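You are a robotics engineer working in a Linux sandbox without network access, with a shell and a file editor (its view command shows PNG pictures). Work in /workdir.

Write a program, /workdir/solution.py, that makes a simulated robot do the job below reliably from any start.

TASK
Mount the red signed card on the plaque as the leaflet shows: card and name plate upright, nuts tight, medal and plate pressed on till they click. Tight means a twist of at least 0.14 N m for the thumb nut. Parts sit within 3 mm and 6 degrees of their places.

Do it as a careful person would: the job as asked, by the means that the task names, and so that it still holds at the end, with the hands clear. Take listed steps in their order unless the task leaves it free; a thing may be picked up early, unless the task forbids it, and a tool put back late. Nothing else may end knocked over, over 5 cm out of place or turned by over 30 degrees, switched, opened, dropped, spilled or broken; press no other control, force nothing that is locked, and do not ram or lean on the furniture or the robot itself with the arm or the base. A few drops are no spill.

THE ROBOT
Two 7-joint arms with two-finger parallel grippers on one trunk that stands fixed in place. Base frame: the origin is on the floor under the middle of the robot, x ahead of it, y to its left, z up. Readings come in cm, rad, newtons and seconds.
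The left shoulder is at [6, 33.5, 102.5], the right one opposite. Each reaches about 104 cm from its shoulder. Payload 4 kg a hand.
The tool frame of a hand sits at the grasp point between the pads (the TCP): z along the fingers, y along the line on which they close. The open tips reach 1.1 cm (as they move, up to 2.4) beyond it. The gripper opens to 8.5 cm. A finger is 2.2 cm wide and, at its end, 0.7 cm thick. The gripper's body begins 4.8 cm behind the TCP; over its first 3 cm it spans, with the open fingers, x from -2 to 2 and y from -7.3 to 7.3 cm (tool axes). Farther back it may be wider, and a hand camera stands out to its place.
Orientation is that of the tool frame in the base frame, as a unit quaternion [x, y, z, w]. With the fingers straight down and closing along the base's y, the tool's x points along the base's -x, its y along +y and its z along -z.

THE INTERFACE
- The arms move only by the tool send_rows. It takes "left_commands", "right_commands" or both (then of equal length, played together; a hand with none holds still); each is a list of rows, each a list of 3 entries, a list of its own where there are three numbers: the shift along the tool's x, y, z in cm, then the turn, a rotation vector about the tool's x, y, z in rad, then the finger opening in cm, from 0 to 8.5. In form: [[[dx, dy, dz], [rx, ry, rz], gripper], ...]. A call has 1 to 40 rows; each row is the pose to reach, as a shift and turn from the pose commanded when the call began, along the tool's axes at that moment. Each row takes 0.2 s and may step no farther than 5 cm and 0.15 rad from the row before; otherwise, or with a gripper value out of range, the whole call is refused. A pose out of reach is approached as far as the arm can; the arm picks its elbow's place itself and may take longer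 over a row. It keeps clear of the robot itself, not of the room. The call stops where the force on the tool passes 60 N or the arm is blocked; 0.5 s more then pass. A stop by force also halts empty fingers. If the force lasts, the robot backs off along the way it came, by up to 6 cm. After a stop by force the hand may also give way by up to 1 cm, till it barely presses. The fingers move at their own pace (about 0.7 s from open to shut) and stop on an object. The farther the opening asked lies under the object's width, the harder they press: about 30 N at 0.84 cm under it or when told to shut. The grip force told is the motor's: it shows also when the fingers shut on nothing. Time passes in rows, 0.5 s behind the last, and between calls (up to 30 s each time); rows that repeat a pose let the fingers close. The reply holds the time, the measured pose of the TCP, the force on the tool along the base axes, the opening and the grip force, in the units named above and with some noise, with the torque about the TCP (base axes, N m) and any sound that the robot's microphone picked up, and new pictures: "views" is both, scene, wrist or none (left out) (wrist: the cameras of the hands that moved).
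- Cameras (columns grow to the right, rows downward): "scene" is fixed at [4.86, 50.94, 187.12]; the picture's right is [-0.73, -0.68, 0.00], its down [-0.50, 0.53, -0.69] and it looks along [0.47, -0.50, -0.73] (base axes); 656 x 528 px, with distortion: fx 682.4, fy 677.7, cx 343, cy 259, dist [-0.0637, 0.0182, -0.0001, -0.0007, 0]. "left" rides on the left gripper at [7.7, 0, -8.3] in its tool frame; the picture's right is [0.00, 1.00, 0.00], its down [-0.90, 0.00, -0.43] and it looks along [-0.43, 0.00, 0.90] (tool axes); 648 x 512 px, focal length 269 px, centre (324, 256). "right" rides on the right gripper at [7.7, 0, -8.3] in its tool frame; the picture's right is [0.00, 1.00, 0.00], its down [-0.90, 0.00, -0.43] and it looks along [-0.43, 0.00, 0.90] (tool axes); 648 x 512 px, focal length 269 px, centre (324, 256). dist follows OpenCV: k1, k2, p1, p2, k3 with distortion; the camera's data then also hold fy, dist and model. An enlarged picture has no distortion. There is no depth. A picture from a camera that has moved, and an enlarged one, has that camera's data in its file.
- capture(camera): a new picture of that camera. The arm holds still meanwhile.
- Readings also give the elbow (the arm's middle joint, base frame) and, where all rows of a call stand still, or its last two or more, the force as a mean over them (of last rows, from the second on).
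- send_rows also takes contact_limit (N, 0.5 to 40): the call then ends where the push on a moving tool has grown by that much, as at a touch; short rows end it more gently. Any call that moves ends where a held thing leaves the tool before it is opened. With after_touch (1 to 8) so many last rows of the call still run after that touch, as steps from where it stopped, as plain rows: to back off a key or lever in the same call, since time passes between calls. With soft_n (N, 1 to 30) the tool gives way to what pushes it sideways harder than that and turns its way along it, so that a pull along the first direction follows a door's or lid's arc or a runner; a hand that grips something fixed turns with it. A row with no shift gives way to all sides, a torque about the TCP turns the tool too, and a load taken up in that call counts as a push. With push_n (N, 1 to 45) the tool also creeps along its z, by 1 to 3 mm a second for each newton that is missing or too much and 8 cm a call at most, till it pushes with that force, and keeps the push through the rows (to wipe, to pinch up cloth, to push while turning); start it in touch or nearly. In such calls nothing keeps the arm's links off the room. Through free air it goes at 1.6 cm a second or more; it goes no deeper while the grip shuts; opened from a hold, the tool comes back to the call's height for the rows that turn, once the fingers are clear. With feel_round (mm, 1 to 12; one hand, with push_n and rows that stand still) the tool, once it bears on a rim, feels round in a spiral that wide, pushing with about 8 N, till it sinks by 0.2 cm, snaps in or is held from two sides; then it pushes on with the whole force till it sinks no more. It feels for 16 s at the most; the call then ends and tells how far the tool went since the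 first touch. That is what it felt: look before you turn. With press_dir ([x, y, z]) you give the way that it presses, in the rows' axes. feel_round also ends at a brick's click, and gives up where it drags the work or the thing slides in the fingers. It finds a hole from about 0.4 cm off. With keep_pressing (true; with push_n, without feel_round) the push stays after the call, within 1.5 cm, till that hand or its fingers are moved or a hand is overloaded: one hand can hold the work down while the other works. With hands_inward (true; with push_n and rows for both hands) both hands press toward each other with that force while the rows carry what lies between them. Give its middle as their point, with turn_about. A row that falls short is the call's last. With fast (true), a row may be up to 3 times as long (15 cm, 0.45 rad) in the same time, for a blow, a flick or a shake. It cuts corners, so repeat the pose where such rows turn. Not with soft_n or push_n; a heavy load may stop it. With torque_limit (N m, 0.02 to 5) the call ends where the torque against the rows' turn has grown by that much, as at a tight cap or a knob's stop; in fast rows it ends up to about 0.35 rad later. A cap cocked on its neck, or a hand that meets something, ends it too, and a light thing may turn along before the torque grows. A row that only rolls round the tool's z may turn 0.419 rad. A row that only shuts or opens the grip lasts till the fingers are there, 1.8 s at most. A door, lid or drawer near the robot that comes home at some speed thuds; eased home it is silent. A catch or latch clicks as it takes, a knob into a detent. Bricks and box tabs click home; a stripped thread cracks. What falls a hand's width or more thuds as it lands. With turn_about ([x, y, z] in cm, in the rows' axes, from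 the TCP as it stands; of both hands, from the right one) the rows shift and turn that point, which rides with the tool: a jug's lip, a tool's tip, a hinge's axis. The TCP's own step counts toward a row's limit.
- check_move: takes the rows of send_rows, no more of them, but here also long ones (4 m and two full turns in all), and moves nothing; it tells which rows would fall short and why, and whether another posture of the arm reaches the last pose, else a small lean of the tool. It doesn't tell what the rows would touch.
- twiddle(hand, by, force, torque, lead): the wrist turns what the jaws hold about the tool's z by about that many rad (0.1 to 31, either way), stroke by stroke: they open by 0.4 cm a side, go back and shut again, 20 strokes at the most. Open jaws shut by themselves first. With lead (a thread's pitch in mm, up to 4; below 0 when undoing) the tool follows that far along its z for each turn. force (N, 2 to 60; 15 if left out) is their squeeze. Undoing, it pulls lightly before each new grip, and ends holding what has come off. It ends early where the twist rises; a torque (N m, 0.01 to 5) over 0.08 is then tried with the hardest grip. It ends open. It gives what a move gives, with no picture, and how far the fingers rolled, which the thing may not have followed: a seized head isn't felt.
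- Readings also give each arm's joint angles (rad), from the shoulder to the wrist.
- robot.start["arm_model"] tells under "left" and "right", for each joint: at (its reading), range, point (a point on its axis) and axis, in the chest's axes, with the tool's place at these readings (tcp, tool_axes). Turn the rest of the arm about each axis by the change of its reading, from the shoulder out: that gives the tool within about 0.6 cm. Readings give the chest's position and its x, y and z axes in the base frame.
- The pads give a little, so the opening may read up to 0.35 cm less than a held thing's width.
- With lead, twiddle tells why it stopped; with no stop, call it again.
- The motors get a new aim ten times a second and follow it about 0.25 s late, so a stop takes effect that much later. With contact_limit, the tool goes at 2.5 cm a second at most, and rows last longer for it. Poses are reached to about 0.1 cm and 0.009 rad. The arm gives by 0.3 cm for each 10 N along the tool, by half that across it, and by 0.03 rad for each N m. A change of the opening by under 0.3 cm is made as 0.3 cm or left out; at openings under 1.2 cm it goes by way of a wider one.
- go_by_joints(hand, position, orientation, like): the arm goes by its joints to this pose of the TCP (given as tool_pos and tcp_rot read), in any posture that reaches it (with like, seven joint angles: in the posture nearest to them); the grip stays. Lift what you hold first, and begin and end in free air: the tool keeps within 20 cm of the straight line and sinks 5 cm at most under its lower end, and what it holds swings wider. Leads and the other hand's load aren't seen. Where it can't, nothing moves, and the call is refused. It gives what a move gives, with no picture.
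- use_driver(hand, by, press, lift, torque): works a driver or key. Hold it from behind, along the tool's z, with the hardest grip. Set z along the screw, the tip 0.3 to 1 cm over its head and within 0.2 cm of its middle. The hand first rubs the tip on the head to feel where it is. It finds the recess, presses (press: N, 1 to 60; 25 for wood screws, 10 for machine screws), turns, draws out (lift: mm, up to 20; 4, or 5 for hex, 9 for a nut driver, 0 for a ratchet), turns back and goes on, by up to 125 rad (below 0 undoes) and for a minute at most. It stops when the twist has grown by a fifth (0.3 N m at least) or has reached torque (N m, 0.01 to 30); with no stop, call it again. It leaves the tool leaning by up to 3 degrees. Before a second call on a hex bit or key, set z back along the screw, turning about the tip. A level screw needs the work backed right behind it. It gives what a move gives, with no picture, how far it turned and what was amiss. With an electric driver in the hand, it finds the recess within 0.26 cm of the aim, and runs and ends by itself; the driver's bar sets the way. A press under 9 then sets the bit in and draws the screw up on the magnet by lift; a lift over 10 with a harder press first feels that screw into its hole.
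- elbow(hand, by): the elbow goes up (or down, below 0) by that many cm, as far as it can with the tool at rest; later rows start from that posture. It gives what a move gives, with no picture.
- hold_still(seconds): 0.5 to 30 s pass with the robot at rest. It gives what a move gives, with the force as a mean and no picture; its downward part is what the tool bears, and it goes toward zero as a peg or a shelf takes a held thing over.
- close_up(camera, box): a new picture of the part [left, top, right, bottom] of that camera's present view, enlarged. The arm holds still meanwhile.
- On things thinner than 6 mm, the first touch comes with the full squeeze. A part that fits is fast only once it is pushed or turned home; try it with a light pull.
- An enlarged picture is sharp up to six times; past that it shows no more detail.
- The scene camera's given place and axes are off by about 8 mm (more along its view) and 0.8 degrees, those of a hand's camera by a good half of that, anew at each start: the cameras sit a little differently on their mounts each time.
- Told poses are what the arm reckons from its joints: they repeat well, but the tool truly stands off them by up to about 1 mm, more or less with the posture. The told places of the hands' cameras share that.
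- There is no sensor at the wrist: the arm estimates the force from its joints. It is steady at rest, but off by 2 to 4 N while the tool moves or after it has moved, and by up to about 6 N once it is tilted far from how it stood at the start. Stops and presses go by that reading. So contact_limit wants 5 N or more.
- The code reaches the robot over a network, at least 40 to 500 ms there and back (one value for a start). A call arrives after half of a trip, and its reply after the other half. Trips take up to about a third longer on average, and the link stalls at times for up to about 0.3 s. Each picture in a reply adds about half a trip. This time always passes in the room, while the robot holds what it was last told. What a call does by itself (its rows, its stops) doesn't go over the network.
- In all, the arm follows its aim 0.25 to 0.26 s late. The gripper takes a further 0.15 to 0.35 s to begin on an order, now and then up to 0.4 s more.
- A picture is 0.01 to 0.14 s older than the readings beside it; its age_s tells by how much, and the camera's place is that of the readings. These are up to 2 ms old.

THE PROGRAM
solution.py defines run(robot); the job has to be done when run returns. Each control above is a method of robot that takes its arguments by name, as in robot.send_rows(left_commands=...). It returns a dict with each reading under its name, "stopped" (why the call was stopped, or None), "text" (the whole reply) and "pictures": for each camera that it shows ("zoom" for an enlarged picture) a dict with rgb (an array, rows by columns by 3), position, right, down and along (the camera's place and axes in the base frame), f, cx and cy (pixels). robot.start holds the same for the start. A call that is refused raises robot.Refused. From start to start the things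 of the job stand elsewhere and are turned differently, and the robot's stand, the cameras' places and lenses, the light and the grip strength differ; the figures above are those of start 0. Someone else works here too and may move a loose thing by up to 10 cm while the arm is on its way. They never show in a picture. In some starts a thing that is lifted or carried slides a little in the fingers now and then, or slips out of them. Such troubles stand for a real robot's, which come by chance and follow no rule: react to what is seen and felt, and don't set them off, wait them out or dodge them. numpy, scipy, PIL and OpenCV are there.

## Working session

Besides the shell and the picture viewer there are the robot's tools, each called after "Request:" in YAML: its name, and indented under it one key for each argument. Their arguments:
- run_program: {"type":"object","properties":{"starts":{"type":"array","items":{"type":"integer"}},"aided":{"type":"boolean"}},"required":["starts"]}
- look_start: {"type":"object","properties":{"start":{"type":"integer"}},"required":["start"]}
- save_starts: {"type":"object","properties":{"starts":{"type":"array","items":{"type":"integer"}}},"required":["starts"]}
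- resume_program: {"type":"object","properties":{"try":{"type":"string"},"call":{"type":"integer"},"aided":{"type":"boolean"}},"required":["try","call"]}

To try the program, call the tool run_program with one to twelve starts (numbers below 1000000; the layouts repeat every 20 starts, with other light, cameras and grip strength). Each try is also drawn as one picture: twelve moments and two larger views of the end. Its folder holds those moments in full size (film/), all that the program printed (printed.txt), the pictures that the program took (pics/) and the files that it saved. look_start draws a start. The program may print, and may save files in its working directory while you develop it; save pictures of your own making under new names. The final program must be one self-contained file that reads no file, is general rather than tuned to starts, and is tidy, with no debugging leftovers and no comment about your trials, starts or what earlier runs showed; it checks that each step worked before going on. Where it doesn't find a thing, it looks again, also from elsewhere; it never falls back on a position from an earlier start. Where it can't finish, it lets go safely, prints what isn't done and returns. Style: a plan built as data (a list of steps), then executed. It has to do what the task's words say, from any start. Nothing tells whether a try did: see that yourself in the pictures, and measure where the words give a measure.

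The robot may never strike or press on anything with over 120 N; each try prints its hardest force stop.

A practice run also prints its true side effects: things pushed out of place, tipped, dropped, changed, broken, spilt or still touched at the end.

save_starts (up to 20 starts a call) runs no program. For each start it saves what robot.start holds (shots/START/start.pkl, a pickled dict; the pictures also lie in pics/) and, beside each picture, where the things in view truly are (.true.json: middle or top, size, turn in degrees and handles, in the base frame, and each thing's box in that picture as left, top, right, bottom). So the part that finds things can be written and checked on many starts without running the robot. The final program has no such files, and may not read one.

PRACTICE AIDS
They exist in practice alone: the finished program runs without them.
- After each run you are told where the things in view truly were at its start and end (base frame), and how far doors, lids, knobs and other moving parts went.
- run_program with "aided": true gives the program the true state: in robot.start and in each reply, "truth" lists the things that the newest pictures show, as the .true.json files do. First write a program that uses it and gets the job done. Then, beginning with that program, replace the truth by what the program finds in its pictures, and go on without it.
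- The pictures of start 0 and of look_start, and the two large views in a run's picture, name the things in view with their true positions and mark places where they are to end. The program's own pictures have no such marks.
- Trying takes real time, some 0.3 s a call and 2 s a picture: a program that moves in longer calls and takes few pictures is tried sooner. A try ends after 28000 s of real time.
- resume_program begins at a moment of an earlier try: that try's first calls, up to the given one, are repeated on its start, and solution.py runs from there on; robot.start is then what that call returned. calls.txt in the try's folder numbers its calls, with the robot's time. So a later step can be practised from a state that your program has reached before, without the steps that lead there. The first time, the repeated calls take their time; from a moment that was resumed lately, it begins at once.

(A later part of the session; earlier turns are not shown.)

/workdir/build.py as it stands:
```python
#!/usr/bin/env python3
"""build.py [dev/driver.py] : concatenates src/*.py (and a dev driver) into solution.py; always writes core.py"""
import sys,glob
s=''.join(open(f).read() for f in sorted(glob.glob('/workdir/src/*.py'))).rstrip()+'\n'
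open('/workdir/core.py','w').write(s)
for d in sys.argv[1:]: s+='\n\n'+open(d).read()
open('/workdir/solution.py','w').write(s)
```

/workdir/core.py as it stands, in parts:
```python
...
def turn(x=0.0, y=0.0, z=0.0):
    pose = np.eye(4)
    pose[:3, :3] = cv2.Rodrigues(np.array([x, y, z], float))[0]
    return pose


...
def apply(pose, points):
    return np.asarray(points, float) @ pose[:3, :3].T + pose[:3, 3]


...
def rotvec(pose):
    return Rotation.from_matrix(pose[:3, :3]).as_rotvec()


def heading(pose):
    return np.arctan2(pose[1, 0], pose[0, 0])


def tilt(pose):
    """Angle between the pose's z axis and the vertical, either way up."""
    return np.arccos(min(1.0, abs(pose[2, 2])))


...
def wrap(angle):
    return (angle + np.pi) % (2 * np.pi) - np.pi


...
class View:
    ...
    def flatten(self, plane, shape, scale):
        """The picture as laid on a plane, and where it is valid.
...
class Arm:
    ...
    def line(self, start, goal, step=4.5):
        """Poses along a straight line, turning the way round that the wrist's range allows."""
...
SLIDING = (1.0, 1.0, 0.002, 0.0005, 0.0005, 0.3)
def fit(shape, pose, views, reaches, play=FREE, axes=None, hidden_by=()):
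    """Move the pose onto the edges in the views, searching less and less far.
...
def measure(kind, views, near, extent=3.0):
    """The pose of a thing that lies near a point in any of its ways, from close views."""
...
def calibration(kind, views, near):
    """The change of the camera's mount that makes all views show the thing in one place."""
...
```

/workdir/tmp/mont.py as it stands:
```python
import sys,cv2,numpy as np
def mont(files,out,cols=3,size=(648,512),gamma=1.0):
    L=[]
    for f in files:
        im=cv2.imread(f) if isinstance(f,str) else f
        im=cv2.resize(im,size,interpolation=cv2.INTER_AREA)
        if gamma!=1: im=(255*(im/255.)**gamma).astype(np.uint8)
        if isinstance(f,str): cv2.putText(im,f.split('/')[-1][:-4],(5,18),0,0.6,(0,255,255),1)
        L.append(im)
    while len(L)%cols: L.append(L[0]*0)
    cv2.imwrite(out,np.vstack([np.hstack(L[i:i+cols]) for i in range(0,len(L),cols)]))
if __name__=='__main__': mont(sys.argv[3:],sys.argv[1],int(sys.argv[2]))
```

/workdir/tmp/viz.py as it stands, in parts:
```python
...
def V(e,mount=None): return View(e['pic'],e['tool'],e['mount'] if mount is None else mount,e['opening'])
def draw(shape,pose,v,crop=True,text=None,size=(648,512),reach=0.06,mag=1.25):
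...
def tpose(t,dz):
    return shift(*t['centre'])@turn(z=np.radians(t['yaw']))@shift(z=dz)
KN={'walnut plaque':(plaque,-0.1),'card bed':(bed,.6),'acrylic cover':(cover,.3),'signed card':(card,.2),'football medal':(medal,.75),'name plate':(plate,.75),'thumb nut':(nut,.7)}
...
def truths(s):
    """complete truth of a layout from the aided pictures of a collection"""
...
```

```bash
cd /workdir && cat src/50_find.py src/60_bench.py dev/collect.py tmp/viz.py
```

```text
# ---------------------------------------------------------------------------------------------
# Finding things in pictures
# ---------------------------------------------------------------------------------------------

def ramp(values, none, full):
    return np.clip((values - none) / (full - none), 0, 1)


def look_of(image, valid, scale):
    """Per pixel: how much it has of each colour, and the doubled direction of its edges."""
    image = image.astype(np.float32) / 255
    hue, purity, light = cv2.split(cv2.cvtColor(cv2.GaussianBlur(image, (0, 0), 0.6), cv2.COLOR_RGB2HSV))
    hue = (hue + 60) % 360 - 60
    plain = ramp(purity, 0.32, 0.2)
    grey = image.mean(2)
    around = cv2.morphologyEx(grey, cv2.MORPH_OPEN, np.ones((2 * int(0.3 * scale) + 3,) * 2, np.uint8))
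    layers = {
        "yellow": ramp(hue, 30, 50) * ramp(hue, 64, 56) * ramp(purity, 0.15, 0.35) * ramp(light, 0.2, 0.35),
        "wood": ramp(hue, 24, 29) * ramp(hue, 62, 52) * ramp(purity, 0.2, 0.3) * ramp(light, 0.12, 0.22),
        "walnut": ramp(hue, 0, 8) * ramp(hue, 33, 28) * ramp(purity, 0.1, 0.25) * ramp(light, 0.62, 0.5),
        "red": ramp(abs(hue), 27, 19) * ramp(purity, 0.35, 0.55),
        "green": ramp(abs(hue - 130), 50, 35) * ramp(purity, 0.12, 0.3) * ramp(light, 0.08, 0.16),
        "blue": ramp(abs(hue - 215), 30, 20) * ramp(purity, 0.3, 0.5),
        "black": ramp(light, 0.38, 0.28) * ramp(purity, 0.55, 0.35),
        "grey": plain,
        "white": plain * ramp(light, 0.5, 0.7),
        "line": plain * ramp((grey - around) / (around + 0.15), 0.03, 0.15),
    }
    logs = np.log(image + 0.1)
    slopes = cv2.Sobel(logs, -1, 1, 0) + 1j * cv2.Sobel(logs, -1, 0, 1)
    edges = (slopes ** 2).sum(2) / ((abs(slopes) ** 2).sum(2) + 0.3)
    layers["cos"], layers["sin"] = edges.real, edges.imag
    valid = cv2.erode(valid.astype(np.uint8), np.ones((3, 3), np.uint8))
    return {name: (layer * valid).astype(np.float32) for name, layer in layers.items()}


@lru_cache(maxsize=None)
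def stencils(kind, detail):
    """A scale (pixels to the cm), and for each heading of the thing the weights on each layer."""
    shape = kind.shape
    scale = np.clip(detail / shape.radius, 2.0, detail / 3.5)
    half = int((1.1 * shape.radius + 1.8) * scale)
    chosen, across, _ = shape.edges(np.array([0.01, 0.01, 500.0]))
    level = abs(shape.tangents[chosen, 2]) < 0.5
    points, across = shape.points[chosen[level], :2], across[level, 0] + 1j * across[level, 1]
    span = 2 * np.pi / kind.alike
    count = max(1, round(span * shape.radius * scale / 2.5))
    result = []
    for angle in np.arange(count) * span / count:
        to_pixels = scale * turn(z=angle)[:2, :2].T
        columns, rows = np.round(points @ to_pixels + half).astype(int).T
        edges = np.zeros((2 * half + 1,) * 2, complex)
        np.add.at(edges, (rows, columns), (across * np.exp(1j * angle)) ** 2 / len(points))
        layers = {"cos": edges.real, "sin": edges.imag}
        for colour, outline, hole, weight in kind.paint:
            area = np.zeros(edges.shape)
            for polygon, value in ((outline, 1), (hole, 0)):
                if polygon is not None:
                    cv2.fillPoly(area, [np.round(16 * (polygon @ to_pixels + half)).astype(np.int32)], value, shift=4)
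            layers[colour] = layers.get(colour, 0) + weight * area / area.sum()
        result.append((angle, {name: layer.astype(np.float32) for name, layer in layers.items()}))
    return scale, result


def sweep(kind, view, middle, extent, count=1):
    """The likeliest level poses of a thing within `extent` (x, y) of a point, at its height."""
    scale, headings = stencils(kind, 36 if max(extent) < 8 else 20)
    plane, border = shift(*middle), len(headings[0][1]["cos"]) // 2
    size = tuple(2 * (int(length * scale) + border) + 1 for length in extent)
    fine = int(np.ceil(7 / scale))
    layers = look_of(*view.flatten(plane, (size[0] * fine, size[1] * fine), scale * fine), scale * fine)
    layers = {name: cv2.resize(layers[name], size, interpolation=cv2.INTER_AREA) for name in headings[0][1]}
    best = angles = None
    for angle, weights in headings:
        cues = {name: cv2.matchTemplate(layers[name], stencil, cv2.TM_CCORR) for name, stencil in weights.items()}
        cues["cos"] += cues.pop("sin")
        scores = np.prod([np.maximum(cue, 0) + 0.03 for cue in cues.values()], 0) ** (1 / len(cues))
        if best is None:
            best, angles = scores, np.full(scores.shape, angle)
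        angles[scores > best] = angle
        best = np.maximum(best, scores)
    found = []
    for _ in range(count):
        row, column = np.unravel_index(best.argmax(), best.shape)
        position = on_plane(plane, size, scale, [column + border, row + border])
        found.append(Fit(shift(*position) @ turn(z=angles[row, column]), float(best[row, column])))
        cv2.circle(best, (int(column), int(row)), int(1.3 * kind.shape.radius * scale), -9.0, -1)
    return found


def crossing(views, points):
    """Where the views' sight lines through the points come closest."""
    rays = [unit(point - view.eye) for view, point in zip(views, points)]
    across = [np.eye(3) - np.outer(ray, ray) + 0.001 * np.eye(3) for ray in rays]
    return np.linalg.solve(sum(across), sum(matrix @ point for matrix, point in zip(across, points)))


def measure(kind, views, near, extent=3.0):
    """The pose of a thing that lies near a point in any of its ways, from close views."""
    sightings = [sweep(kind, view, near, (extent, extent))[0] for view in views]
    clearest = max(sightings, key=lambda sighting: sighting.score)
    middle = crossing(views, [sighting.pose[:3, 3] for sighting in sightings])
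    if np.linalg.norm(middle - clearest.pose[:3, 3]) > 3.0:
        middle = clearest.pose[:3, 3]
    start = placed(clearest.pose, middle)
    ends = [start] if kind.alike > 1 else [start, start @ turn(z=np.pi)]
    rise = kind.waist if kind is nut else 0.0
    poses = [end @ lie @ shift(z=rise) for end in ends for lie in (np.eye(4), *kind.lies)]
    reach = np.clip(0.08 * kind.shape.radius, 0.3, 0.6)
    tries = [fit(kind.shape, pose, views, (reach, 0.6 * reach, 0.12)) for pose in poses]
    tries.sort(key=lambda attempt: -attempt.score)
    twists = (-0.17, 0.0, 0.17) if kind is nut else (0.0,)
    best = max((fit(kind.shape, attempt.pose @ turn(z=twist), views, (0.15, 0.1, 0.06, 0.05, 0.05))
                for attempt in tries[:3] for twist in twists), key=lambda attempt: attempt.score)
    return best, clearest.score


def calibration(kind, views, near):
    """The change of the camera's mount that makes all views show the thing in one place."""
    poses = [sweep(kind, view, near, (2.5, 2.5))[0].pose for view in views]
    poses = [fit(kind.shape, pose, [view], (0.4, 0.3, 0.2, 0.12), LEVEL).pose for pose, view in zip(poses, views)]
    for index, pose in enumerate(poses):
        poses[index] = pose @ turn(z=np.pi * round(wrap(heading(poses[0]) - heading(pose)) / np.pi))
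    anchor, change = poses[0], np.zeros(12)
    for reach in (0.12, 0.08, 0.05):
        sights = []
        for pose, view in zip(poses, views):
            pose = fit(kind.shape, pose, [view], (reach, reach)).pose
            points, across, offsets, clarity = find_edges(kind.shape, pose, view, reach)
            local = inverse(view.camera)
            normals = across @ local[:3, :3].T
            heights = np.sum(normals * apply(local @ pose, points), 1) + offsets
            sights.append((local, points, normals, heights, clarity / (1 + (2 * offsets / reach) ** 2)))

        def misses(x):
            pose, mount = anchor @ nudge(x[6:]), inverse(nudge(x[:6]))
            return np.concatenate([weights * (np.sum(normals * apply(mount @ local @ pose, points), 1) - heights)
                                   for local, points, normals, heights, weights in sights])

        change = least_squares(misses, change, loss="soft_l1", f_scale=0.01, x_scale=[1, 1, 1, 0.05, 0.05, 0.05] * 2).x
        pose, correction = anchor @ nudge(change[6:]), nudge(change[:6])
        poses = [view.camera @ inverse(view.camera @ correction) @ pose for view in views]
    return correction, min(fit(kind.shape, pose, [view], (0.08,), (1e-4,) * 6).score for pose, view in zip(poses, views))


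# ---------------------------------------------------------------------------------------------
# What is on the table, and how the hands get about in it
# ---------------------------------------------------------------------------------------------

@dataclass(eq=False)
class Thing:
    kind: object
    pose: np.ndarray
    mounted: bool = False

    @property
    def middle(self):
        return apply(self.pose, [0, 0, self.kind.shape.hull[:, 2].min() / 2])


class Bench:
    """The table's height and the things last seen on it."""

    CRUISE = 7.0

    def __init__(self, table):
        self.table, self.things = table, []

    def all(self, kind):
        return [thing for thing in self.things if thing.kind is kind]

    def gaps(self, points, skip=()):
        """How far each point stays from the table and from the things on it."""
        gaps = points[:, 2] - self.table
        for thing in self.things:
            if thing not in skip:
                shape, local = thing.kind.shape, apply(inverse(thing.pose), points)
                near = np.all((local > shape.hull.min(0) - 3) & (local < shape.hull.max(0) + 3), 1)
                if near.any():
                    gaps[near] = np.minimum(gaps[near], shape.distance(local[near]))
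        return np.minimum(gaps, 3.0)

    def room(self, tool, opening, skip=(), load=None):
        """Room to spare around a hand and its load (points in the tool frame); below 0 it is too tight."""
        points, margins = hand_points(round(opening, 1))
        room = np.min(self.gaps(apply(tool, points), skip) - margins)
        return room if load is None else min(room, self.gaps(apply(tool, load), skip).min())

    def route(self, arm, goal, opening, skip=(), load=None):
        """A clear path between two poses in free air: straight, or over the things and round them."""
        points = np.vstack([hand_points(round(opening, 1))[0]] + ([] if load is None else [load]))

        def raised(pose, height, back):
            lift = self.table + height - apply(pose, points)[:, 2].min()
            return arm.within_reach(shift(-back, 0, max(lift, 0.0)) @ pose, 2.5)

        routes = [[goal]] + [[raised(arm.pose, height, 0), raised(arm.pose, height, back),
                              raised(goal, height, back), raised(goal, height, 0), goal]
                             for height in (self.CRUISE, 14.0, 28.0) for back in (0, 5, 10, 16)]
        wanted = min(1.0, *(self.room(end, opening, skip, load) - 0.1 for end in (arm.pose, goal)))
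        for stops in routes:
            legs = [(a, b) for a, b in zip([arm.pose] + stops, stops) if not np.allclose(a, b, atol=0.01)]
            probes = [pose for leg in legs for pose in arm.line(*leg, step=1.2)]
            if all(arm.posture(pose)[0] > 0.8 and self.room(pose, opening, skip, load) > wanted
                   for pose in probes):
                step = 4.5 if load is None else 3.0
                return [pose for a, b in legs for pose in arm.line(a, b, step) + [b]] or [goal]
        raise Setback("no clear way for the hand")

    def vantage(self, arm, target, height, aside):
        """A tool pose in free air from which the camera looks down on a point."""
        outward = np.arctan2(*(target - arm.shoulder)[1::-1])
        tool = pointing_down(target, outward) @ turn(y=0.35)
        eye = apply(shift(*target) @ turn(z=outward), [0.0, aside, height])
        tool = arm.within_reach(placed(tool, eye - tool[:3, :3] @ arm.mount[:3, 3]))
        for _ in range(30):
            if self.room(tool, MAX_OPENING) > 1.0:
                break
            tool = arm.within_reach(shift(-0.5, 0, 0.5) @ tool)
        return tool


import os,pickle,sys,time
from types import SimpleNamespace as NS
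sys.path.insert(0,'/workdir/tmp')
from truth import things
def run(robot):
    s=int(os.getcwd().split('start')[-1]); T=things(s%20); t0=time.time()
    A={h:Arm(robot,h) for h in('left','right')}; log=[]
    get=lambda n:[t for t in T if t['name']==n]
    B=Bench(93.); tp=lambda t,dz:shift(*t['centre'])@turn(z=np.radians(t['yaw']))@shift(z=dz)
    P=np.array(get('walnut plaque')[0]['centre'])
    B.things.append(Thing(NS(shape=PLAQUE),tp(get('walnut plaque')[0],-.1)))
    for t in get('card plaque leaflet') or [dict(centre=[P[0]+20,P[1]+5,0],yaw=-90)]:
        B.things.append(Thing(NS(shape=LEAFLET),shift(t['centre'][0]-9.65,t['centre'][1],93)@turn(z=np.radians(t['yaw']))@turn(x=LEAFLET_SLOPE)))
    def rec(a,tag,pts=None):
        got=[]
        class Pr:
            Refused=robot.Refused
            def close_up(s,**k): got.append(robot.close_up(**k)); return got[0]
            def capture(s,**k): got.append(robot.capture(**k)); return got[0]
        a.rest(); a.robot=Pr(); a.look(pts); a.robot=robot; r=got[0]; p=list(r['pictures'].values())[0]
        log.append(dict(tag=tag,hand=a.name,tool=a.pose,opening=a.opening,pic=p,mount=a.mount,truth=r.get('truth'),q=a.joints))
    def go(a,goal):
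        try: ok=a.follow(B.route(a,goal,8.5))
        except Setback: print('NOROUTE',a.name,np.round(goal[:3,3],1)); return
        if not ok or np.linalg.norm(a.position-goal[:3,3])>0.4: print('SHORT',a.name,np.round(goal[:3,3],1),np.round(a.position-goal[:3,3],1),round(a.posture(goal)[0],1),a.joints,a.reply['stopped'])
        if abs(a.joints[2])>0.45:
            q=a.joints[2]; a.read(robot.elbow(hand=a.name,by=20))
            if abs(a.joints[2])>0.3: print('elbow',a.name,q,a.joints[2])
    home={h:pointing_down([30,a.side*33,118],0) for h,a in A.items()}
    for h,a in A.items():
        g=placed(a.pose,[min(a.position[0],33),np.clip(a.position[1],-33,33),max(a.position[2],118)])
        if abs(a.position[1])>36: a.move(a.rolled_to(g,np.clip(a.roll,-2.8,2.8)))
        if not a.unwind(home[h]) or np.linalg.norm(a.position-home[h][:3,3])>1: print('HOME',h,a.position,a.reply['stopped'])
    for h,a in A.items():
        for y in(33,11):
            tool=pointing_down([0,0,0],0)@turn(y=.44); tool=placed(tool,np.array([48,a.side*y,137])-tool[:3,:3]@a.mount[:3,3])
            go(a,tool); rec(a,'survey',corners((23,73),(a.side*y-26,a.side*y+26),(93,)))
        t=get('acrylic cover')[0] if h=='left' else min(get('signed card'),key=lambda t:t['centre'][1])
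        X=np.array(t['centre']); rad=9 if h=='left' else 7
        base=a.within_reach(pointing_down(X+[0,0,12],0),5)
        for roll,rx,ry,dx,dy in[(-2.1,0,0,0,0),(0,0,0,0,0),(2.1,0,0,0,0),(0,0,.4,-3,0),(0,.3,.15,-3,-5),(0,-.3,.15,-3,5)]:
            g=a.rolled_to(base,roll)@shift(dx,dy,0)@turn(rx,ry,0)
            go(a,a.within_reach(g)); rec(a,'cal',apply(shift(*X),corners((-rad,rad),(-rad,rad),(0,))))
        names=['card bed','acrylic cover','thumb nut','walnut plaque'] if h=='left' else ['walnut plaque','signed card','football medal','name plate']
        for n in names:
            for t in get(n):
                if n=='signed card' and t['centre'][1]>np.mean([u['centre'][1] for u in get(n)]): continue
                X=np.array(t['centre']); rad=np.linalg.norm(t['size'][:2])/2+1.2; big=rad>5
                for sd in(-1,1):
                    H=17 if not big else 20 if rad<10 else 24
                    go(a,B.vantage(a,X,H,sd*H*.28)); rec(a,(n,tuple(t['centre'])),apply(shift(*X),at_height(disc(rad),0)))
        go(a,home[h])
    print('real',round(time.time()-t0),'clock',a.reply['clock'])
    pickle.dump(log,open(f'/workdir/data/d{s}.pkl','wb'))
import sys,pickle,time; sys.path.insert(0,'/workdir'); sys.path.insert(0,'/workdir/tmp')
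import core; from core import *
from truth import things
from mont import mont
np.set_printoptions(precision=3,suppress=True,linewidth=170)
def V(e,mount=None): return View(e['pic'],e['tool'],e['mount'] if mount is None else mount,e['opening'])
def draw(shape,pose,v,crop=True,text=None,size=(648,512),reach=0.06,mag=1.25):
    im=v.rgb[...,::-1].copy()
    P=v.project(apply(pose,shape.hull)); lo,hi=P.min(0),P.max(0)
    if crop:
        k=min(size[0]/(hi-lo)[0],size[1]/(hi-lo)[1])/mag; o=(lo+hi)/2*k-np.array(size)/2
    else: k=size[0]/648;o=np.zeros(2)
    im=cv2.warpAffine(im,np.array([[k,0,-o[0]],[0,k,-o[1]]]),size,flags=cv2.INTER_CUBIC)
    p,a,off,c=find_edges(shape,pose,v,reach)
    for q,f,cl in zip(v.project(apply(pose,p))*k-o,off,c):
        col=(0,255,0) if abs(f)<reach/2 and cl>0.3 else (0,0,255)
        cv2.circle(im,tuple(int(x) for x in q*16),12,col,-1,cv2.LINE_AA,4)
    if text: cv2.putText(im,text,(4,16),0,.55,(0,255,255),1)
    return im
def tpose(t,dz):
    return shift(*t['centre'])@turn(z=np.radians(t['yaw']))@shift(z=dz)
KN={'walnut plaque':(plaque,-0.1),'card bed':(bed,.6),'acrylic cover':(cover,.3),'signed card':(card,.2),'football medal':(medal,.75),'name plate':(plate,.75),'thumb nut':(nut,.7)}
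import re,ast
def truths(s):
    """complete truth of a layout from the aided pictures of a collection"""
    T={}
    for t in things(s%20): T[(t['name'],tuple(np.round(t.get('centre',[0]))))]=t
    try:
        for e in pickle.load(open(f'/workdir/data/d{s}.pkl','rb')):
            tr=e['truth']; tr=tr['things'] if isinstance(tr,dict) else tr
            for t in tr or []:
                if 'yaw' in t and not any(u['name']==t['name'] and np.linalg.norm(np.subtract(u['centre'],t['centre']))<1 for u in T.values()): T[(t['name'],tuple(t['centre']))]=t
    except FileNotFoundError: pass
    return list(T.values())
```

View /workdir/start0/pics/000_scene.png

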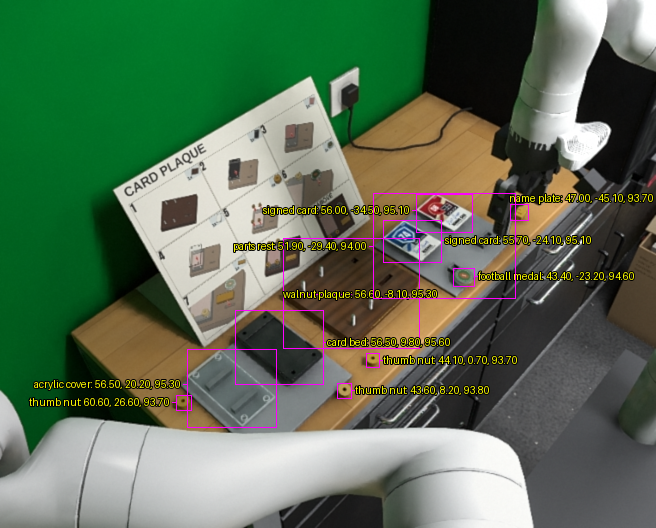

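```bash
cd /workdir && cat tmp/s1.py tmp/mont.py tmp/truth.py && python -c "
import sys; sys.path.insert(0,'tmp')
from viz import *
for t in truths(40): print(t)
L=pickle.load(open('data/d40.pkl','rb'))
print([(e['tag'] if isinstance(e['tag'],str) else e['tag'][0],e['hand']) for e in L])
"
```

```text
from viz import *
K={'walnut plaque':[plaque],'card bed':[bed],'acrylic cover':[cover],'signed card':[card,other_card],'football medal':[medal],'name plate':[plate],'thumb nut':[nut],'parts rest':[card_rest,frame_rest],'card plaque leaflet':[leaflet_foot]}
res={}
for s in range(40,52):
    L=pickle.load(open(f'../data/d{s}.pkl','rb')); T=truths(s)
    vs=[V(e) for e in L if e['tag']=='survey']
    lf=[t for t in T if t['name']=='card plaque leaflet']; LP=shift(lf[0]['centre'][0]-9.65,lf[0]['centre'][1],93)@turn(z=np.radians(lf[0]['yaw']))@turn(x=1.1)
    for n,ks in K.items():
        ts=sorted([t for t in T if t['name']==n],key=lambda t:t['centre'][1])
        for i,k in enumerate(ks):
            tt=ts if k is nut else ts[i:i+1]; t0=time.time()
            C=[(f,v) for v in vs for f in sweep(k,v,[50,v.eye[1],93+k.height],(26,28),8 if k is nut else 3)]
            if k is not leaflet_foot: C=[(f,v) for f,v in C if LEAFLET.depth(apply(inverse(LP),v.eye),apply(inverse(LP),[f.pose[:3,3]]))[0]>0]
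            off=[-9.65,0] if k is leaflet_foot else [0,0]
            d=lambda f,t:np.linalg.norm(f.pose[:2,3]-t['centre'][:2]-off)
            r=res.setdefault(k.name,dict(good=[],bad=[],err=[],yaw=[],t=0)); r['t']=time.time()-t0
            for t in tt:
                g=max([f for f,_ in C if d(f,t)<2] or [Fit(np.eye(4),0)],key=lambda f:f.score); r['good'].append(g.score); r['err'].append(d(g,t))
                p=2*np.pi/(2 if k is plate else k.alike); r['yaw'].append(np.degrees((heading(g.pose)-np.radians(t['yaw'])+p/2)%p-p/2))
            b=max([f for f,_ in C if all(d(f,t)>=2 for t in tt+([u for u in T if u['name']=='name plate'] if k is nut else []))  and not(k is nut and any(d(f,u)<3.5 for u in T if u['name']=='name plate'))],key=lambda f:f.score); r['bad'].append(b.score)
np.set_printoptions(precision=2)
for n,r in res.items(): print(n,'t%.1f'%r['t'],'\n good',np.sort(r['good'])[:12] if n=='thumb nut' else np.array(r['good']),'\n bad ',np.array(r['bad']),'\n err max %.1f yaw'%max(r['err']),np.round(np.sort(np.abs(r['yaw']))[-4:]))
import sys,cv2,numpy as np
def mont(files,out,cols=3,size=(648,512),gamma=1.0):
    L=[]
    for f in files:
        im=cv2.imread(f) if isinstance(f,str) else f
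        im=cv2.resize(im,size,interpolation=cv2.INTER_AREA)
        if gamma!=1: im=(255*(im/255.)**gamma).astype(np.uint8)
        if isinstance(f,str): cv2.putText(im,f.split('/')[-1][:-4],(5,18),0,0.6,(0,255,255),1)
        L.append(im)
    while len(L)%cols: L.append(L[0]*0)
    cv2.imwrite(out,np.vstack([np.hstack(L[i:i+cols]) for i in range(0,len(L),cols)]))
if __name__=='__main__': mont(sys.argv[3:],sys.argv[1],int(sys.argv[2]))
import json,pickle,numpy as np
def things(s):
    seen={}
    for c in ('scene','left','right'):
        t=json.load(open(f'/workdir/shots/{s}/pics/000_{c}.true.json'))
        for x in t['things']: seen[(x['name'],tuple(x.get('centre',[0])))]=x
    return [seen[k] for k in sorted(seen)]
def start(s): return pickle.load(open(f'/workdir/shots/{s}/start.pkl','rb'))
{'name': 'acrylic cover', 'centre': [56.5, 20.2, 95.3], 'size': [7.0, 13.2, 0.6], 'yaw': -90.0, 'tilt': 0, 'foot_top_z': [95.0, 95.6], 'box': [523, 302, 597, 368]}
{'name': 'card bed', 'centre': [56.5, 9.8, 95.6], 'size': [7.0, 13.2, 1.2], 'yaw': -90.0, 'tilt': 0, 'foot_top_z': [95.0, 96.2], 'box': [475, 302, 531, 360]}
{'name': 'football medal', 'centre': [43.4, -23.2, 94.6], 'size': [3.6, 3.5, 1.5], 'yaw': -150.0, 'tilt': 9, 'foot_top_z': [93.5, 95.7], 'box': [274, 251, 299, 276]}
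{'name': 'name plate', 'centre': [47.0, -45.1, 93.7], 'size': [5.4, 2.6, 1.5], 'yaw': 6.0, 'tilt': 0, 'foot_top_z': [93.0, 94.5], 'box': [130, 265, 162, 299]}
{'name': 'parts rest', 'centre': [51.9, -29.4, 94.0], 'size': [20.0, 19.0, 2.0], 'yaw': -89.0, 'tilt': 0, 'foot_top_z': [93.0, 95.0], 'box': [177, 251, 317, 352]}
{'name': 'signed card', 'centre': [55.7, -24.1, 95.1], 'size': [6.4, 8.9, 0.3], 'yaw': -89.0, 'tilt': 0, 'foot_top_z': [95.0, 95.3], 'box': [263, 309, 307, 354]}
{'name': 'signed card', 'centre': [56.0, -34.5, 95.1], 'size': [6.4, 8.9, 0.3], 'yaw': -89.0, 'tilt': 0, 'foot_top_z': [95.0, 95.3], 'box': [197, 310, 246, 354]}
{'name': 'thumb nut', 'centre': [43.5, 26.7, 93.7], 'size': [2.1, 2.1, 1.4], 'yaw': -90.0, 'tilt': 0, 'foot_top_z': [93.0, 94.4], 'box': [617, 254, 639, 269]}
{'name': 'thumb nut', 'centre': [43.6, 8.2, 93.8], 'size': [2.1, 2.1, 1.4], 'yaw': -44.0, 'tilt': 15, 'foot_top_z': [92.8, 94.9], 'box': [492, 255, 511, 270]}
{'name': 'thumb nut', 'centre': [44.1, 0.7, 93.7], 'size': [2.1, 2.1, 1.4], 'yaw': -173.0, 'tilt': 0, 'foot_top_z': [93.0, 94.4], 'box': [440, 258, 457, 273]}
{'name': 'thumb nut', 'centre': [60.6, 26.6, 93.7], 'size': [2.1, 2.1, 1.4], 'yaw': 81.0, 'tilt': 0, 'foot_top_z': [93.0, 94.4], 'box': [573, 343, 589, 356]}
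{'name': 'walnut plaque', 'centre': [56.6, -8.1, 95.3], 'size': [18.0, 16.0, 4.7], 'yaw': -89.0, 'tilt': 0, 'foot_top_z': [93.0, 97.7], 'box': [328, 287, 447, 375]}
{'name': 'parts rest', 'centre': [54.1, 15.0, 94.0], 'size': [20.0, 19.0, 2.0], 'yaw': -90.0, 'tilt': 0, 'foot_top_z': [93.0, 95.0]}
{'name': 'card plaque leaflet', 'centre': [76.2, -3.6, 106.3], 'size': [42.0, 19.3, 26.5], 'yaw': -90.0, 'tilt': 0, 'foot_top_z': [93.0, 119.5]}
{'name': 'light tent plug', 'centre': [86.8, -40.0, 106.0], 'size': [3.6, 4.0, 4.3], 'yaw': -90.0, 'tilt': 90, 'foot_top_z': [104.0, 108.0]}
[('survey', 'left'), ('survey', 'left'), ('cal', 'left'), ('cal', 'left'), ('cal', 'left'), ('cal', 'left'), ('cal', 'left'), ('cal', 'left'), ('card bed', 'left'), ('card bed', 'left'), ('acrylic cover', 'left'), ('acrylic cover', 'left'), ('thumb nut', 'left'), ('thumb nut', 'left'), ('thumb nut', 'left'), ('thumb nut', 'left'), ('thumb nut', 'left'), ('thumb nut', 'left'), ('thumb nut', 'left'), ('thumb nut', 'left'), ('walnut plaque', 'left'), ('walnut plaque', 'left'), ('survey', 'right'), ('survey', 'right'), ('cal', 'right'), ('cal', 'right'), ('cal', 'right'), ('cal', 'right'), ('cal', 'right'), ('cal', 'right'), ('walnut plaque', 'right'), ('walnut plaque', 'right'), ('signed card', 'right'), ('signed card', 'right'), ('football medal', 'right'), ('football medal', 'right'), ('name plate', 'right'), ('name plate', 'right')]
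```

```bash
cd /workdir && ./build.py && cat > tmp/t_cal.py <<'E'
from viz import *
M={}
for s in range(40,52):
    L=pickle.load(open(f'../data/d{s}.pkl','rb')); T=truths(s)
    for h,k,n in(('left',cover,'acrylic cover'),('right',card,'signed card')):
        t=min([t for t in T if t['name']==n],key=lambda t:t['centre'][1])
        es=[e for e in L if e['tag']=='cal' and e['hand']==h]
        t0=time.time(); vs=[V(e) for e in es]
        near=np.array(t['centre'])+[0.7,-0.5,0.3]
        c,sc=calibration(k,vs,near); t1=time.time()-t0
        M[s,h]=es[0]['mount']@c
        vs=[V(e,M[s,h]) for e in es]
        f,_=measure(k,vs[:3],near)
        f=fit(k.shape,f.pose,vs,(.08,.05,.05))
        singles=np.array([fit(k.shape,f.pose,[v],(.1,.06,.05),SLIDING).pose[:3,3]-f.pose[:3,3] for v in vs])
        print(s,h,'%.2f %.1fs'%(sc,t1),c[:3,3],np.degrees(rotvec(c)).round(2),'err',f.pose[:3,3]-tpose(t,KN[n][1])[:3,3],'%.2f'%f.score,'spread %.3f'%abs(singles[:,:2]).max())
pickle.dump(M,open('mounts.pkl','wb'))
E
cd tmp && python t_cal.py
```

```text
40 left 0.60 1.8s [ 0.042  0.163 -0.271] [-0.61 -0.32 -0.05] err [ 0.062 -0.028  0.039] 0.58 spread 0.022
40 right 0.83 3.3s [0.188 0.087 0.519] [ 0.81 -0.47  0.25] err [-0.043 -0.005  0.044] 0.80 spread 0.012
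41 left 0.64 2.0s [0.104 0.138 0.054] [-0.47  0.08  0.39] err [ 0.005 -0.028 -0.01 ] 0.66 spread 0.020
41 right 0.79 3.1s [ 0.145 -0.118 -0.032] [ 0.39  0.13 -0.47] err [-0.083  0.057  0.014] 0.76 spread 0.023
42 left 0.68 1.8s [-0.347  0.225  0.298] [-0.12  0.02 -0.04] err [ 0.01  -0.002  0.01 ] 0.67 spread 0.020
42 right 0.83 3.2s [-0.259  0.499 -0.173] [ 0.35  0.36 -0.83] err [-0.021  0.116  0.088] 0.80 spread 0.008
43 left 0.50 2.0s [-0.125  0.443  0.37 ] [ 0.1  -0.04  0.46] err [-0.025  0.045  0.018] 0.57 spread 0.029
43 right 0.77 3.3s [ 0.068  0.403 -0.748] [-0.02  0.38  0.35] err [0.038 0.073 0.027] 0.73 spread 0.033
44 left 0.59 2.0s [-0.021 -0.207 -0.475] [ 0.21 -0.36 -0.15] err [ 0.029 -0.029 -0.016] 0.57 spread 0.020
44 right 0.77 3.3s [ 0.116 -0.011 -0.487] [ 0.26 -0.05 -0.16] err [-0.005  0.008  0.007] 0.72 spread 0.024
45 left 0.53 2.0s [-0.228 -0.4    0.279] [-0.38 -0.03 -0.01] err [ 0.    -0.039 -0.054] 0.55 spread 0.019
45 right 0.86 3.1s [0.027 0.423 0.215] [-0.46 -0.1  -0.23] err [-0.061  0.039 -0.058] 0.83 spread 0.008
46 left 0.56 1.9s [ 0.168 -0.294  0.007] [-0.36  0.17  0.22] err [-0.017 -0.023  0.021] 0.62 spread 0.021
46 right 0.70 3.2s [-0.181  0.23   0.495] [ 0.61  0.26 -0.38] err [0.012 0.152 0.032] 0.71 spread 0.036
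47 left 0.60 2.1s [-0.227  0.395  0.447] [ 0.08 -0.14 -0.4 ] err [-0.015  0.055  0.042] 0.57 spread 0.026
47 right 0.85 3.0s [ 0.057 -0.045  0.318] [ 0.18 -0.29  0.14] err [-0.001 -0.007 -0.032] 0.82 spread 0.012
48 left 0.62 2.0s [-0.137 -0.081 -0.917] [0.37 0.16 0.41] err [ 0.042 -0.051 -0.083] 0.60 spread 0.030
48 right 0.78 3.2s [ 0.316 -0.013 -0.147] [ 0.43 -0.42  0.2 ] err [-0.019 -0.024 -0.036] 0.77 spread 0.014
49 left 0.59 2.0s [-0.539 -0.092 -0.777] [ 0.13 -0.09  0.09] err [-0.003 -0.033 -0.055] 0.59 spread 0.032
49 right 0.85 3.3s [-0.073  0.113 -0.664] [-0.32  0.18  0.07] err [-0.029  0.017  0.05 ] 0.81 spread 0.011
50 left 0.57 2.2s [ 0.387 -0.048  0.456] [-0.33  0.28 -0.24] err [ 0.031 -0.051 -0.005] 0.57 spread 0.025
50 right 0.74 3.2s [-0.035 -0.787  0.498] [-0.58 -0.03 -0.45] err [-0.015  0.051  0.022] 0.71 spread 0.032
51 left 0.61 2.0s [-0.097  0.159  0.085] [-0.41  0.14  0.29] err [-0.002 -0.06  -0.022] 0.61 spread 0.021
51 right 0.83 3.2s [-0.818 -0.02  -0.266] [ 0.34 -0.31 -0.11] err [-0.039  0.019  0.051] 0.82 spread 0.016
```

```bash
cd /workdir && cat > tmp/t_meas.py <<'E'
from viz import *
M=pickle.load(open('mounts.pkl','rb'))
only=sys.argv[1:]; rng=np.random.default_rng(0); ims=[]; R={}
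for s in range(40,52):
    L=[e for e in pickle.load(open(f'../data/d{s}.pkl','rb')) if not isinstance(e['tag'],str)]; T=truths(s)
    for a,b in zip(L[::2],L[1::2]):
        n,c=a['tag']; k,dz=KN[n]
        if only and not any(o in n for o in only): continue
        t=min(T,key=lambda t:np.linalg.norm(np.subtract(t['centre'],c)))
        vs=[V(e,M[s,e['hand']]) for e in(a,b)]; t0=time.time()
        near=np.r_[np.array(c[:2])+rng.normal(0,.5,2),93+k.height]
        f,sc=measure(k,vs,near); dt=time.time()-t0
        p=2*np.pi/k.alike
        mid=apply(f.pose,[0,0,-dz])
        yaw=np.degrees((heading(f.pose)-np.radians(t['yaw'])+p/2)%p-p/2)
        tl=np.degrees(np.arccos(f.pose[2,2]))
        R.setdefault(n,[]).append((s,f.score,sc,*(mid-c),yaw,tl,t['tilt'],dt))
        bad=np.linalg.norm(mid-c)>.25 or abs(tl-t['tilt'])>4 or (abs(yaw)>3 and k is not nut)
        if bad:
            print(s,n,'%.2f %.2f'%(f.score,sc),mid-c,'yaw %.1f tilt %.0f/%d'%(yaw,tl,t['tilt']))
            ims+= [draw(k.shape,f.pose,v,text=f'{s} {n} {f.score:.2f}',size=(324,256),mag=1.6) for v in vs]
for n,r in R.items():
    r=np.array(r); print(n,len(r),'score',np.sort(r[:,1])[:4],'sweep',np.sort(r[:,2])[:4],'med err',np.median(r[:,3:7],0),'t %.1f'%r[:,-1].mean())
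if ims: mont(ims[:30],'a.png',6,(324,256))
E
cd tmp && python t_meas.py
```

```text
42 thumb nut 0.37 0.38 [ 0.234  0.185 -0.862] yaw 8.4 tilt 91/90
43 thumb nut 0.52 0.61 [-0.115 -0.034  0.056] yaw -11.6 tilt 8/180
43 thumb nut 0.43 0.39 [ 0.224  0.212 -0.914] yaw 3.3 tilt 92/90
46 name plate 0.56 0.40 [ 0.005  0.097 -0.016] yaw 0.4 tilt 6/0
47 name plate 0.34 0.61 [-0.114  0.017 -0.003] yaw -2.5 tilt 15/23
card bed 12 score [0.377 0.382 0.396 0.404] sweep [0.646 0.648 0.66  0.661] med err [ 0.011 -0.037 -0.073  0.025] t 0.8
acrylic cover 12 score [0.505 0.532 0.547 0.561] sweep [0.491 0.514 0.521 0.529] med err [ 0.015 -0.033  0.002  0.015] t 1.1
thumb nut 48 score [0.373 0.433 0.523 0.532] sweep [0.35  0.354 0.361 0.378] med err [  0.009  -0.031   0.015 -13.789] t 1.0
walnut plaque 24 score [0.376 0.396 0.409 0.441] sweep [0.545 0.549 0.552 0.556] med err [-0.01  -0.012 -0.045  0.177] t 0.8
signed card 12 score [0.672 0.673 0.717 0.736] sweep [0.714 0.756 0.762 0.763] med err [-0.028  0.018 -0.01   0.224] t 1.4
football medal 12 score [0.669 0.75  0.762 0.779] sweep [0.296 0.311 0.454 0.526] med err [-0.043 -0.013  0.067 -0.149] t 0.8
name plate 12 score [0.341 0.474 0.489 0.518] sweep [0.399 0.518 0.538 0.542] med err [-0.044  0.001 -0.006  0.056] t 1.2
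```

View /workdir/tmp/a.png

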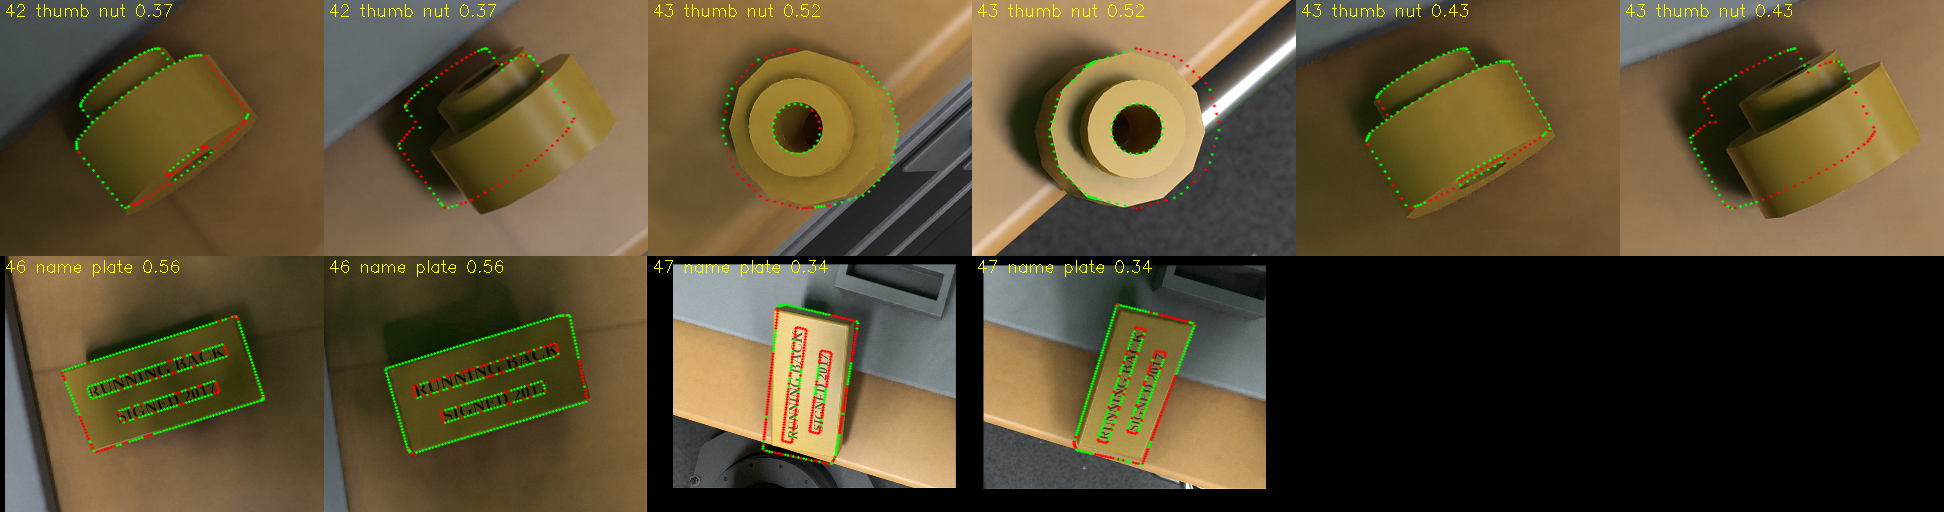

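```bash
cd /workdir/tmp && cat > p1.py <<'E'
from viz import *
M=pickle.load(open('mounts.pkl','rb')); ims=[]; acc={}
for s in range(40,52):
    L=[e for e in pickle.load(open(f'../data/d{s}.pkl','rb')) if not isinstance(e['tag'],str)]; T=truths(s)
    for a,b in zip(L[::2],L[1::2]):
        n,c=a['tag']; k,dz=KN[n]
        if k not in(plate,medal): continue
        t=min(T,key=lambda t:np.linalg.norm(np.subtract(t['centre'],c)))
        vs=[V(e,M[s,e['hand']]) for e in(a,b)]
        f,sc=measure(k,vs,np.r_[c[:2],93+k.height])
        if abs(wrap(heading(f.pose)-np.radians(t['yaw'])))>2: f.pose=f.pose@turn(z=np.pi)
        if abs(np.degrees(tilt(f.pose))-t['tilt'])>2.5: continue
        for v in vs: acc.setdefault(n,[]).append(v.flatten(f.pose@turn(x=np.pi),(648,400),100)[0][...,::-1])
for n,a in acc.items():
    ims+=[np.median(np.array(a),0).astype(np.uint8),a[0],a[5]]
im=[i.copy() for i in ims]
for i in (im[0],im[3]):
    for x in np.arange(-3,3.1,.5): cv2.line(i,(int(323.5+100*x),0),(int(323.5+100*x),12),(0,255,255),1)
    for y in np.arange(-1.5,1.6,.5): cv2.line(i,(0,int(199.5+100*y)),(12,int(199.5+100*y)),(0,255,255),1)
mont(im,'a.png',3,(648,400),gamma=.7)
g=ims[3].astype(float).mean(2); r=g[:,120:528].mean(1); print([(round((199.5-i)/100,2),int(r[i])) for i in range(110,290,4)])
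E
python p1.py
```

```text
[(0.9, 90), (0.85, 90), (0.81, 90), (0.78, 90), (0.73, 89), (0.69, 89), (0.66, 90), (0.61, 74), (0.57, 75), (0.54, 74), (0.49, 75), (0.46, 74), (0.41, 72), (0.38, 74), (0.34, 76), (0.29, 74), (0.26, 86), (0.21, 89), (0.17, 89), (0.14, 89), (0.1, 90), (0.06, 90), (0.01, 91), (-0.03, 91), (-0.07, 91), (-0.1, 91), (-0.14, 92), (-0.18, 92), (-0.23, 92), (-0.27, 92), (-0.3, 93), (-0.34, 84), (-0.39, 78), (-0.42, 81), (-0.47, 80), (-0.51, 78), (-0.55, 79), (-0.58, 80), (-0.62, 79), (-0.67, 80), (-0.7, 91), (-0.74, 93), (-0.79, 93), (-0.82, 93), (-0.86, 93)]
```

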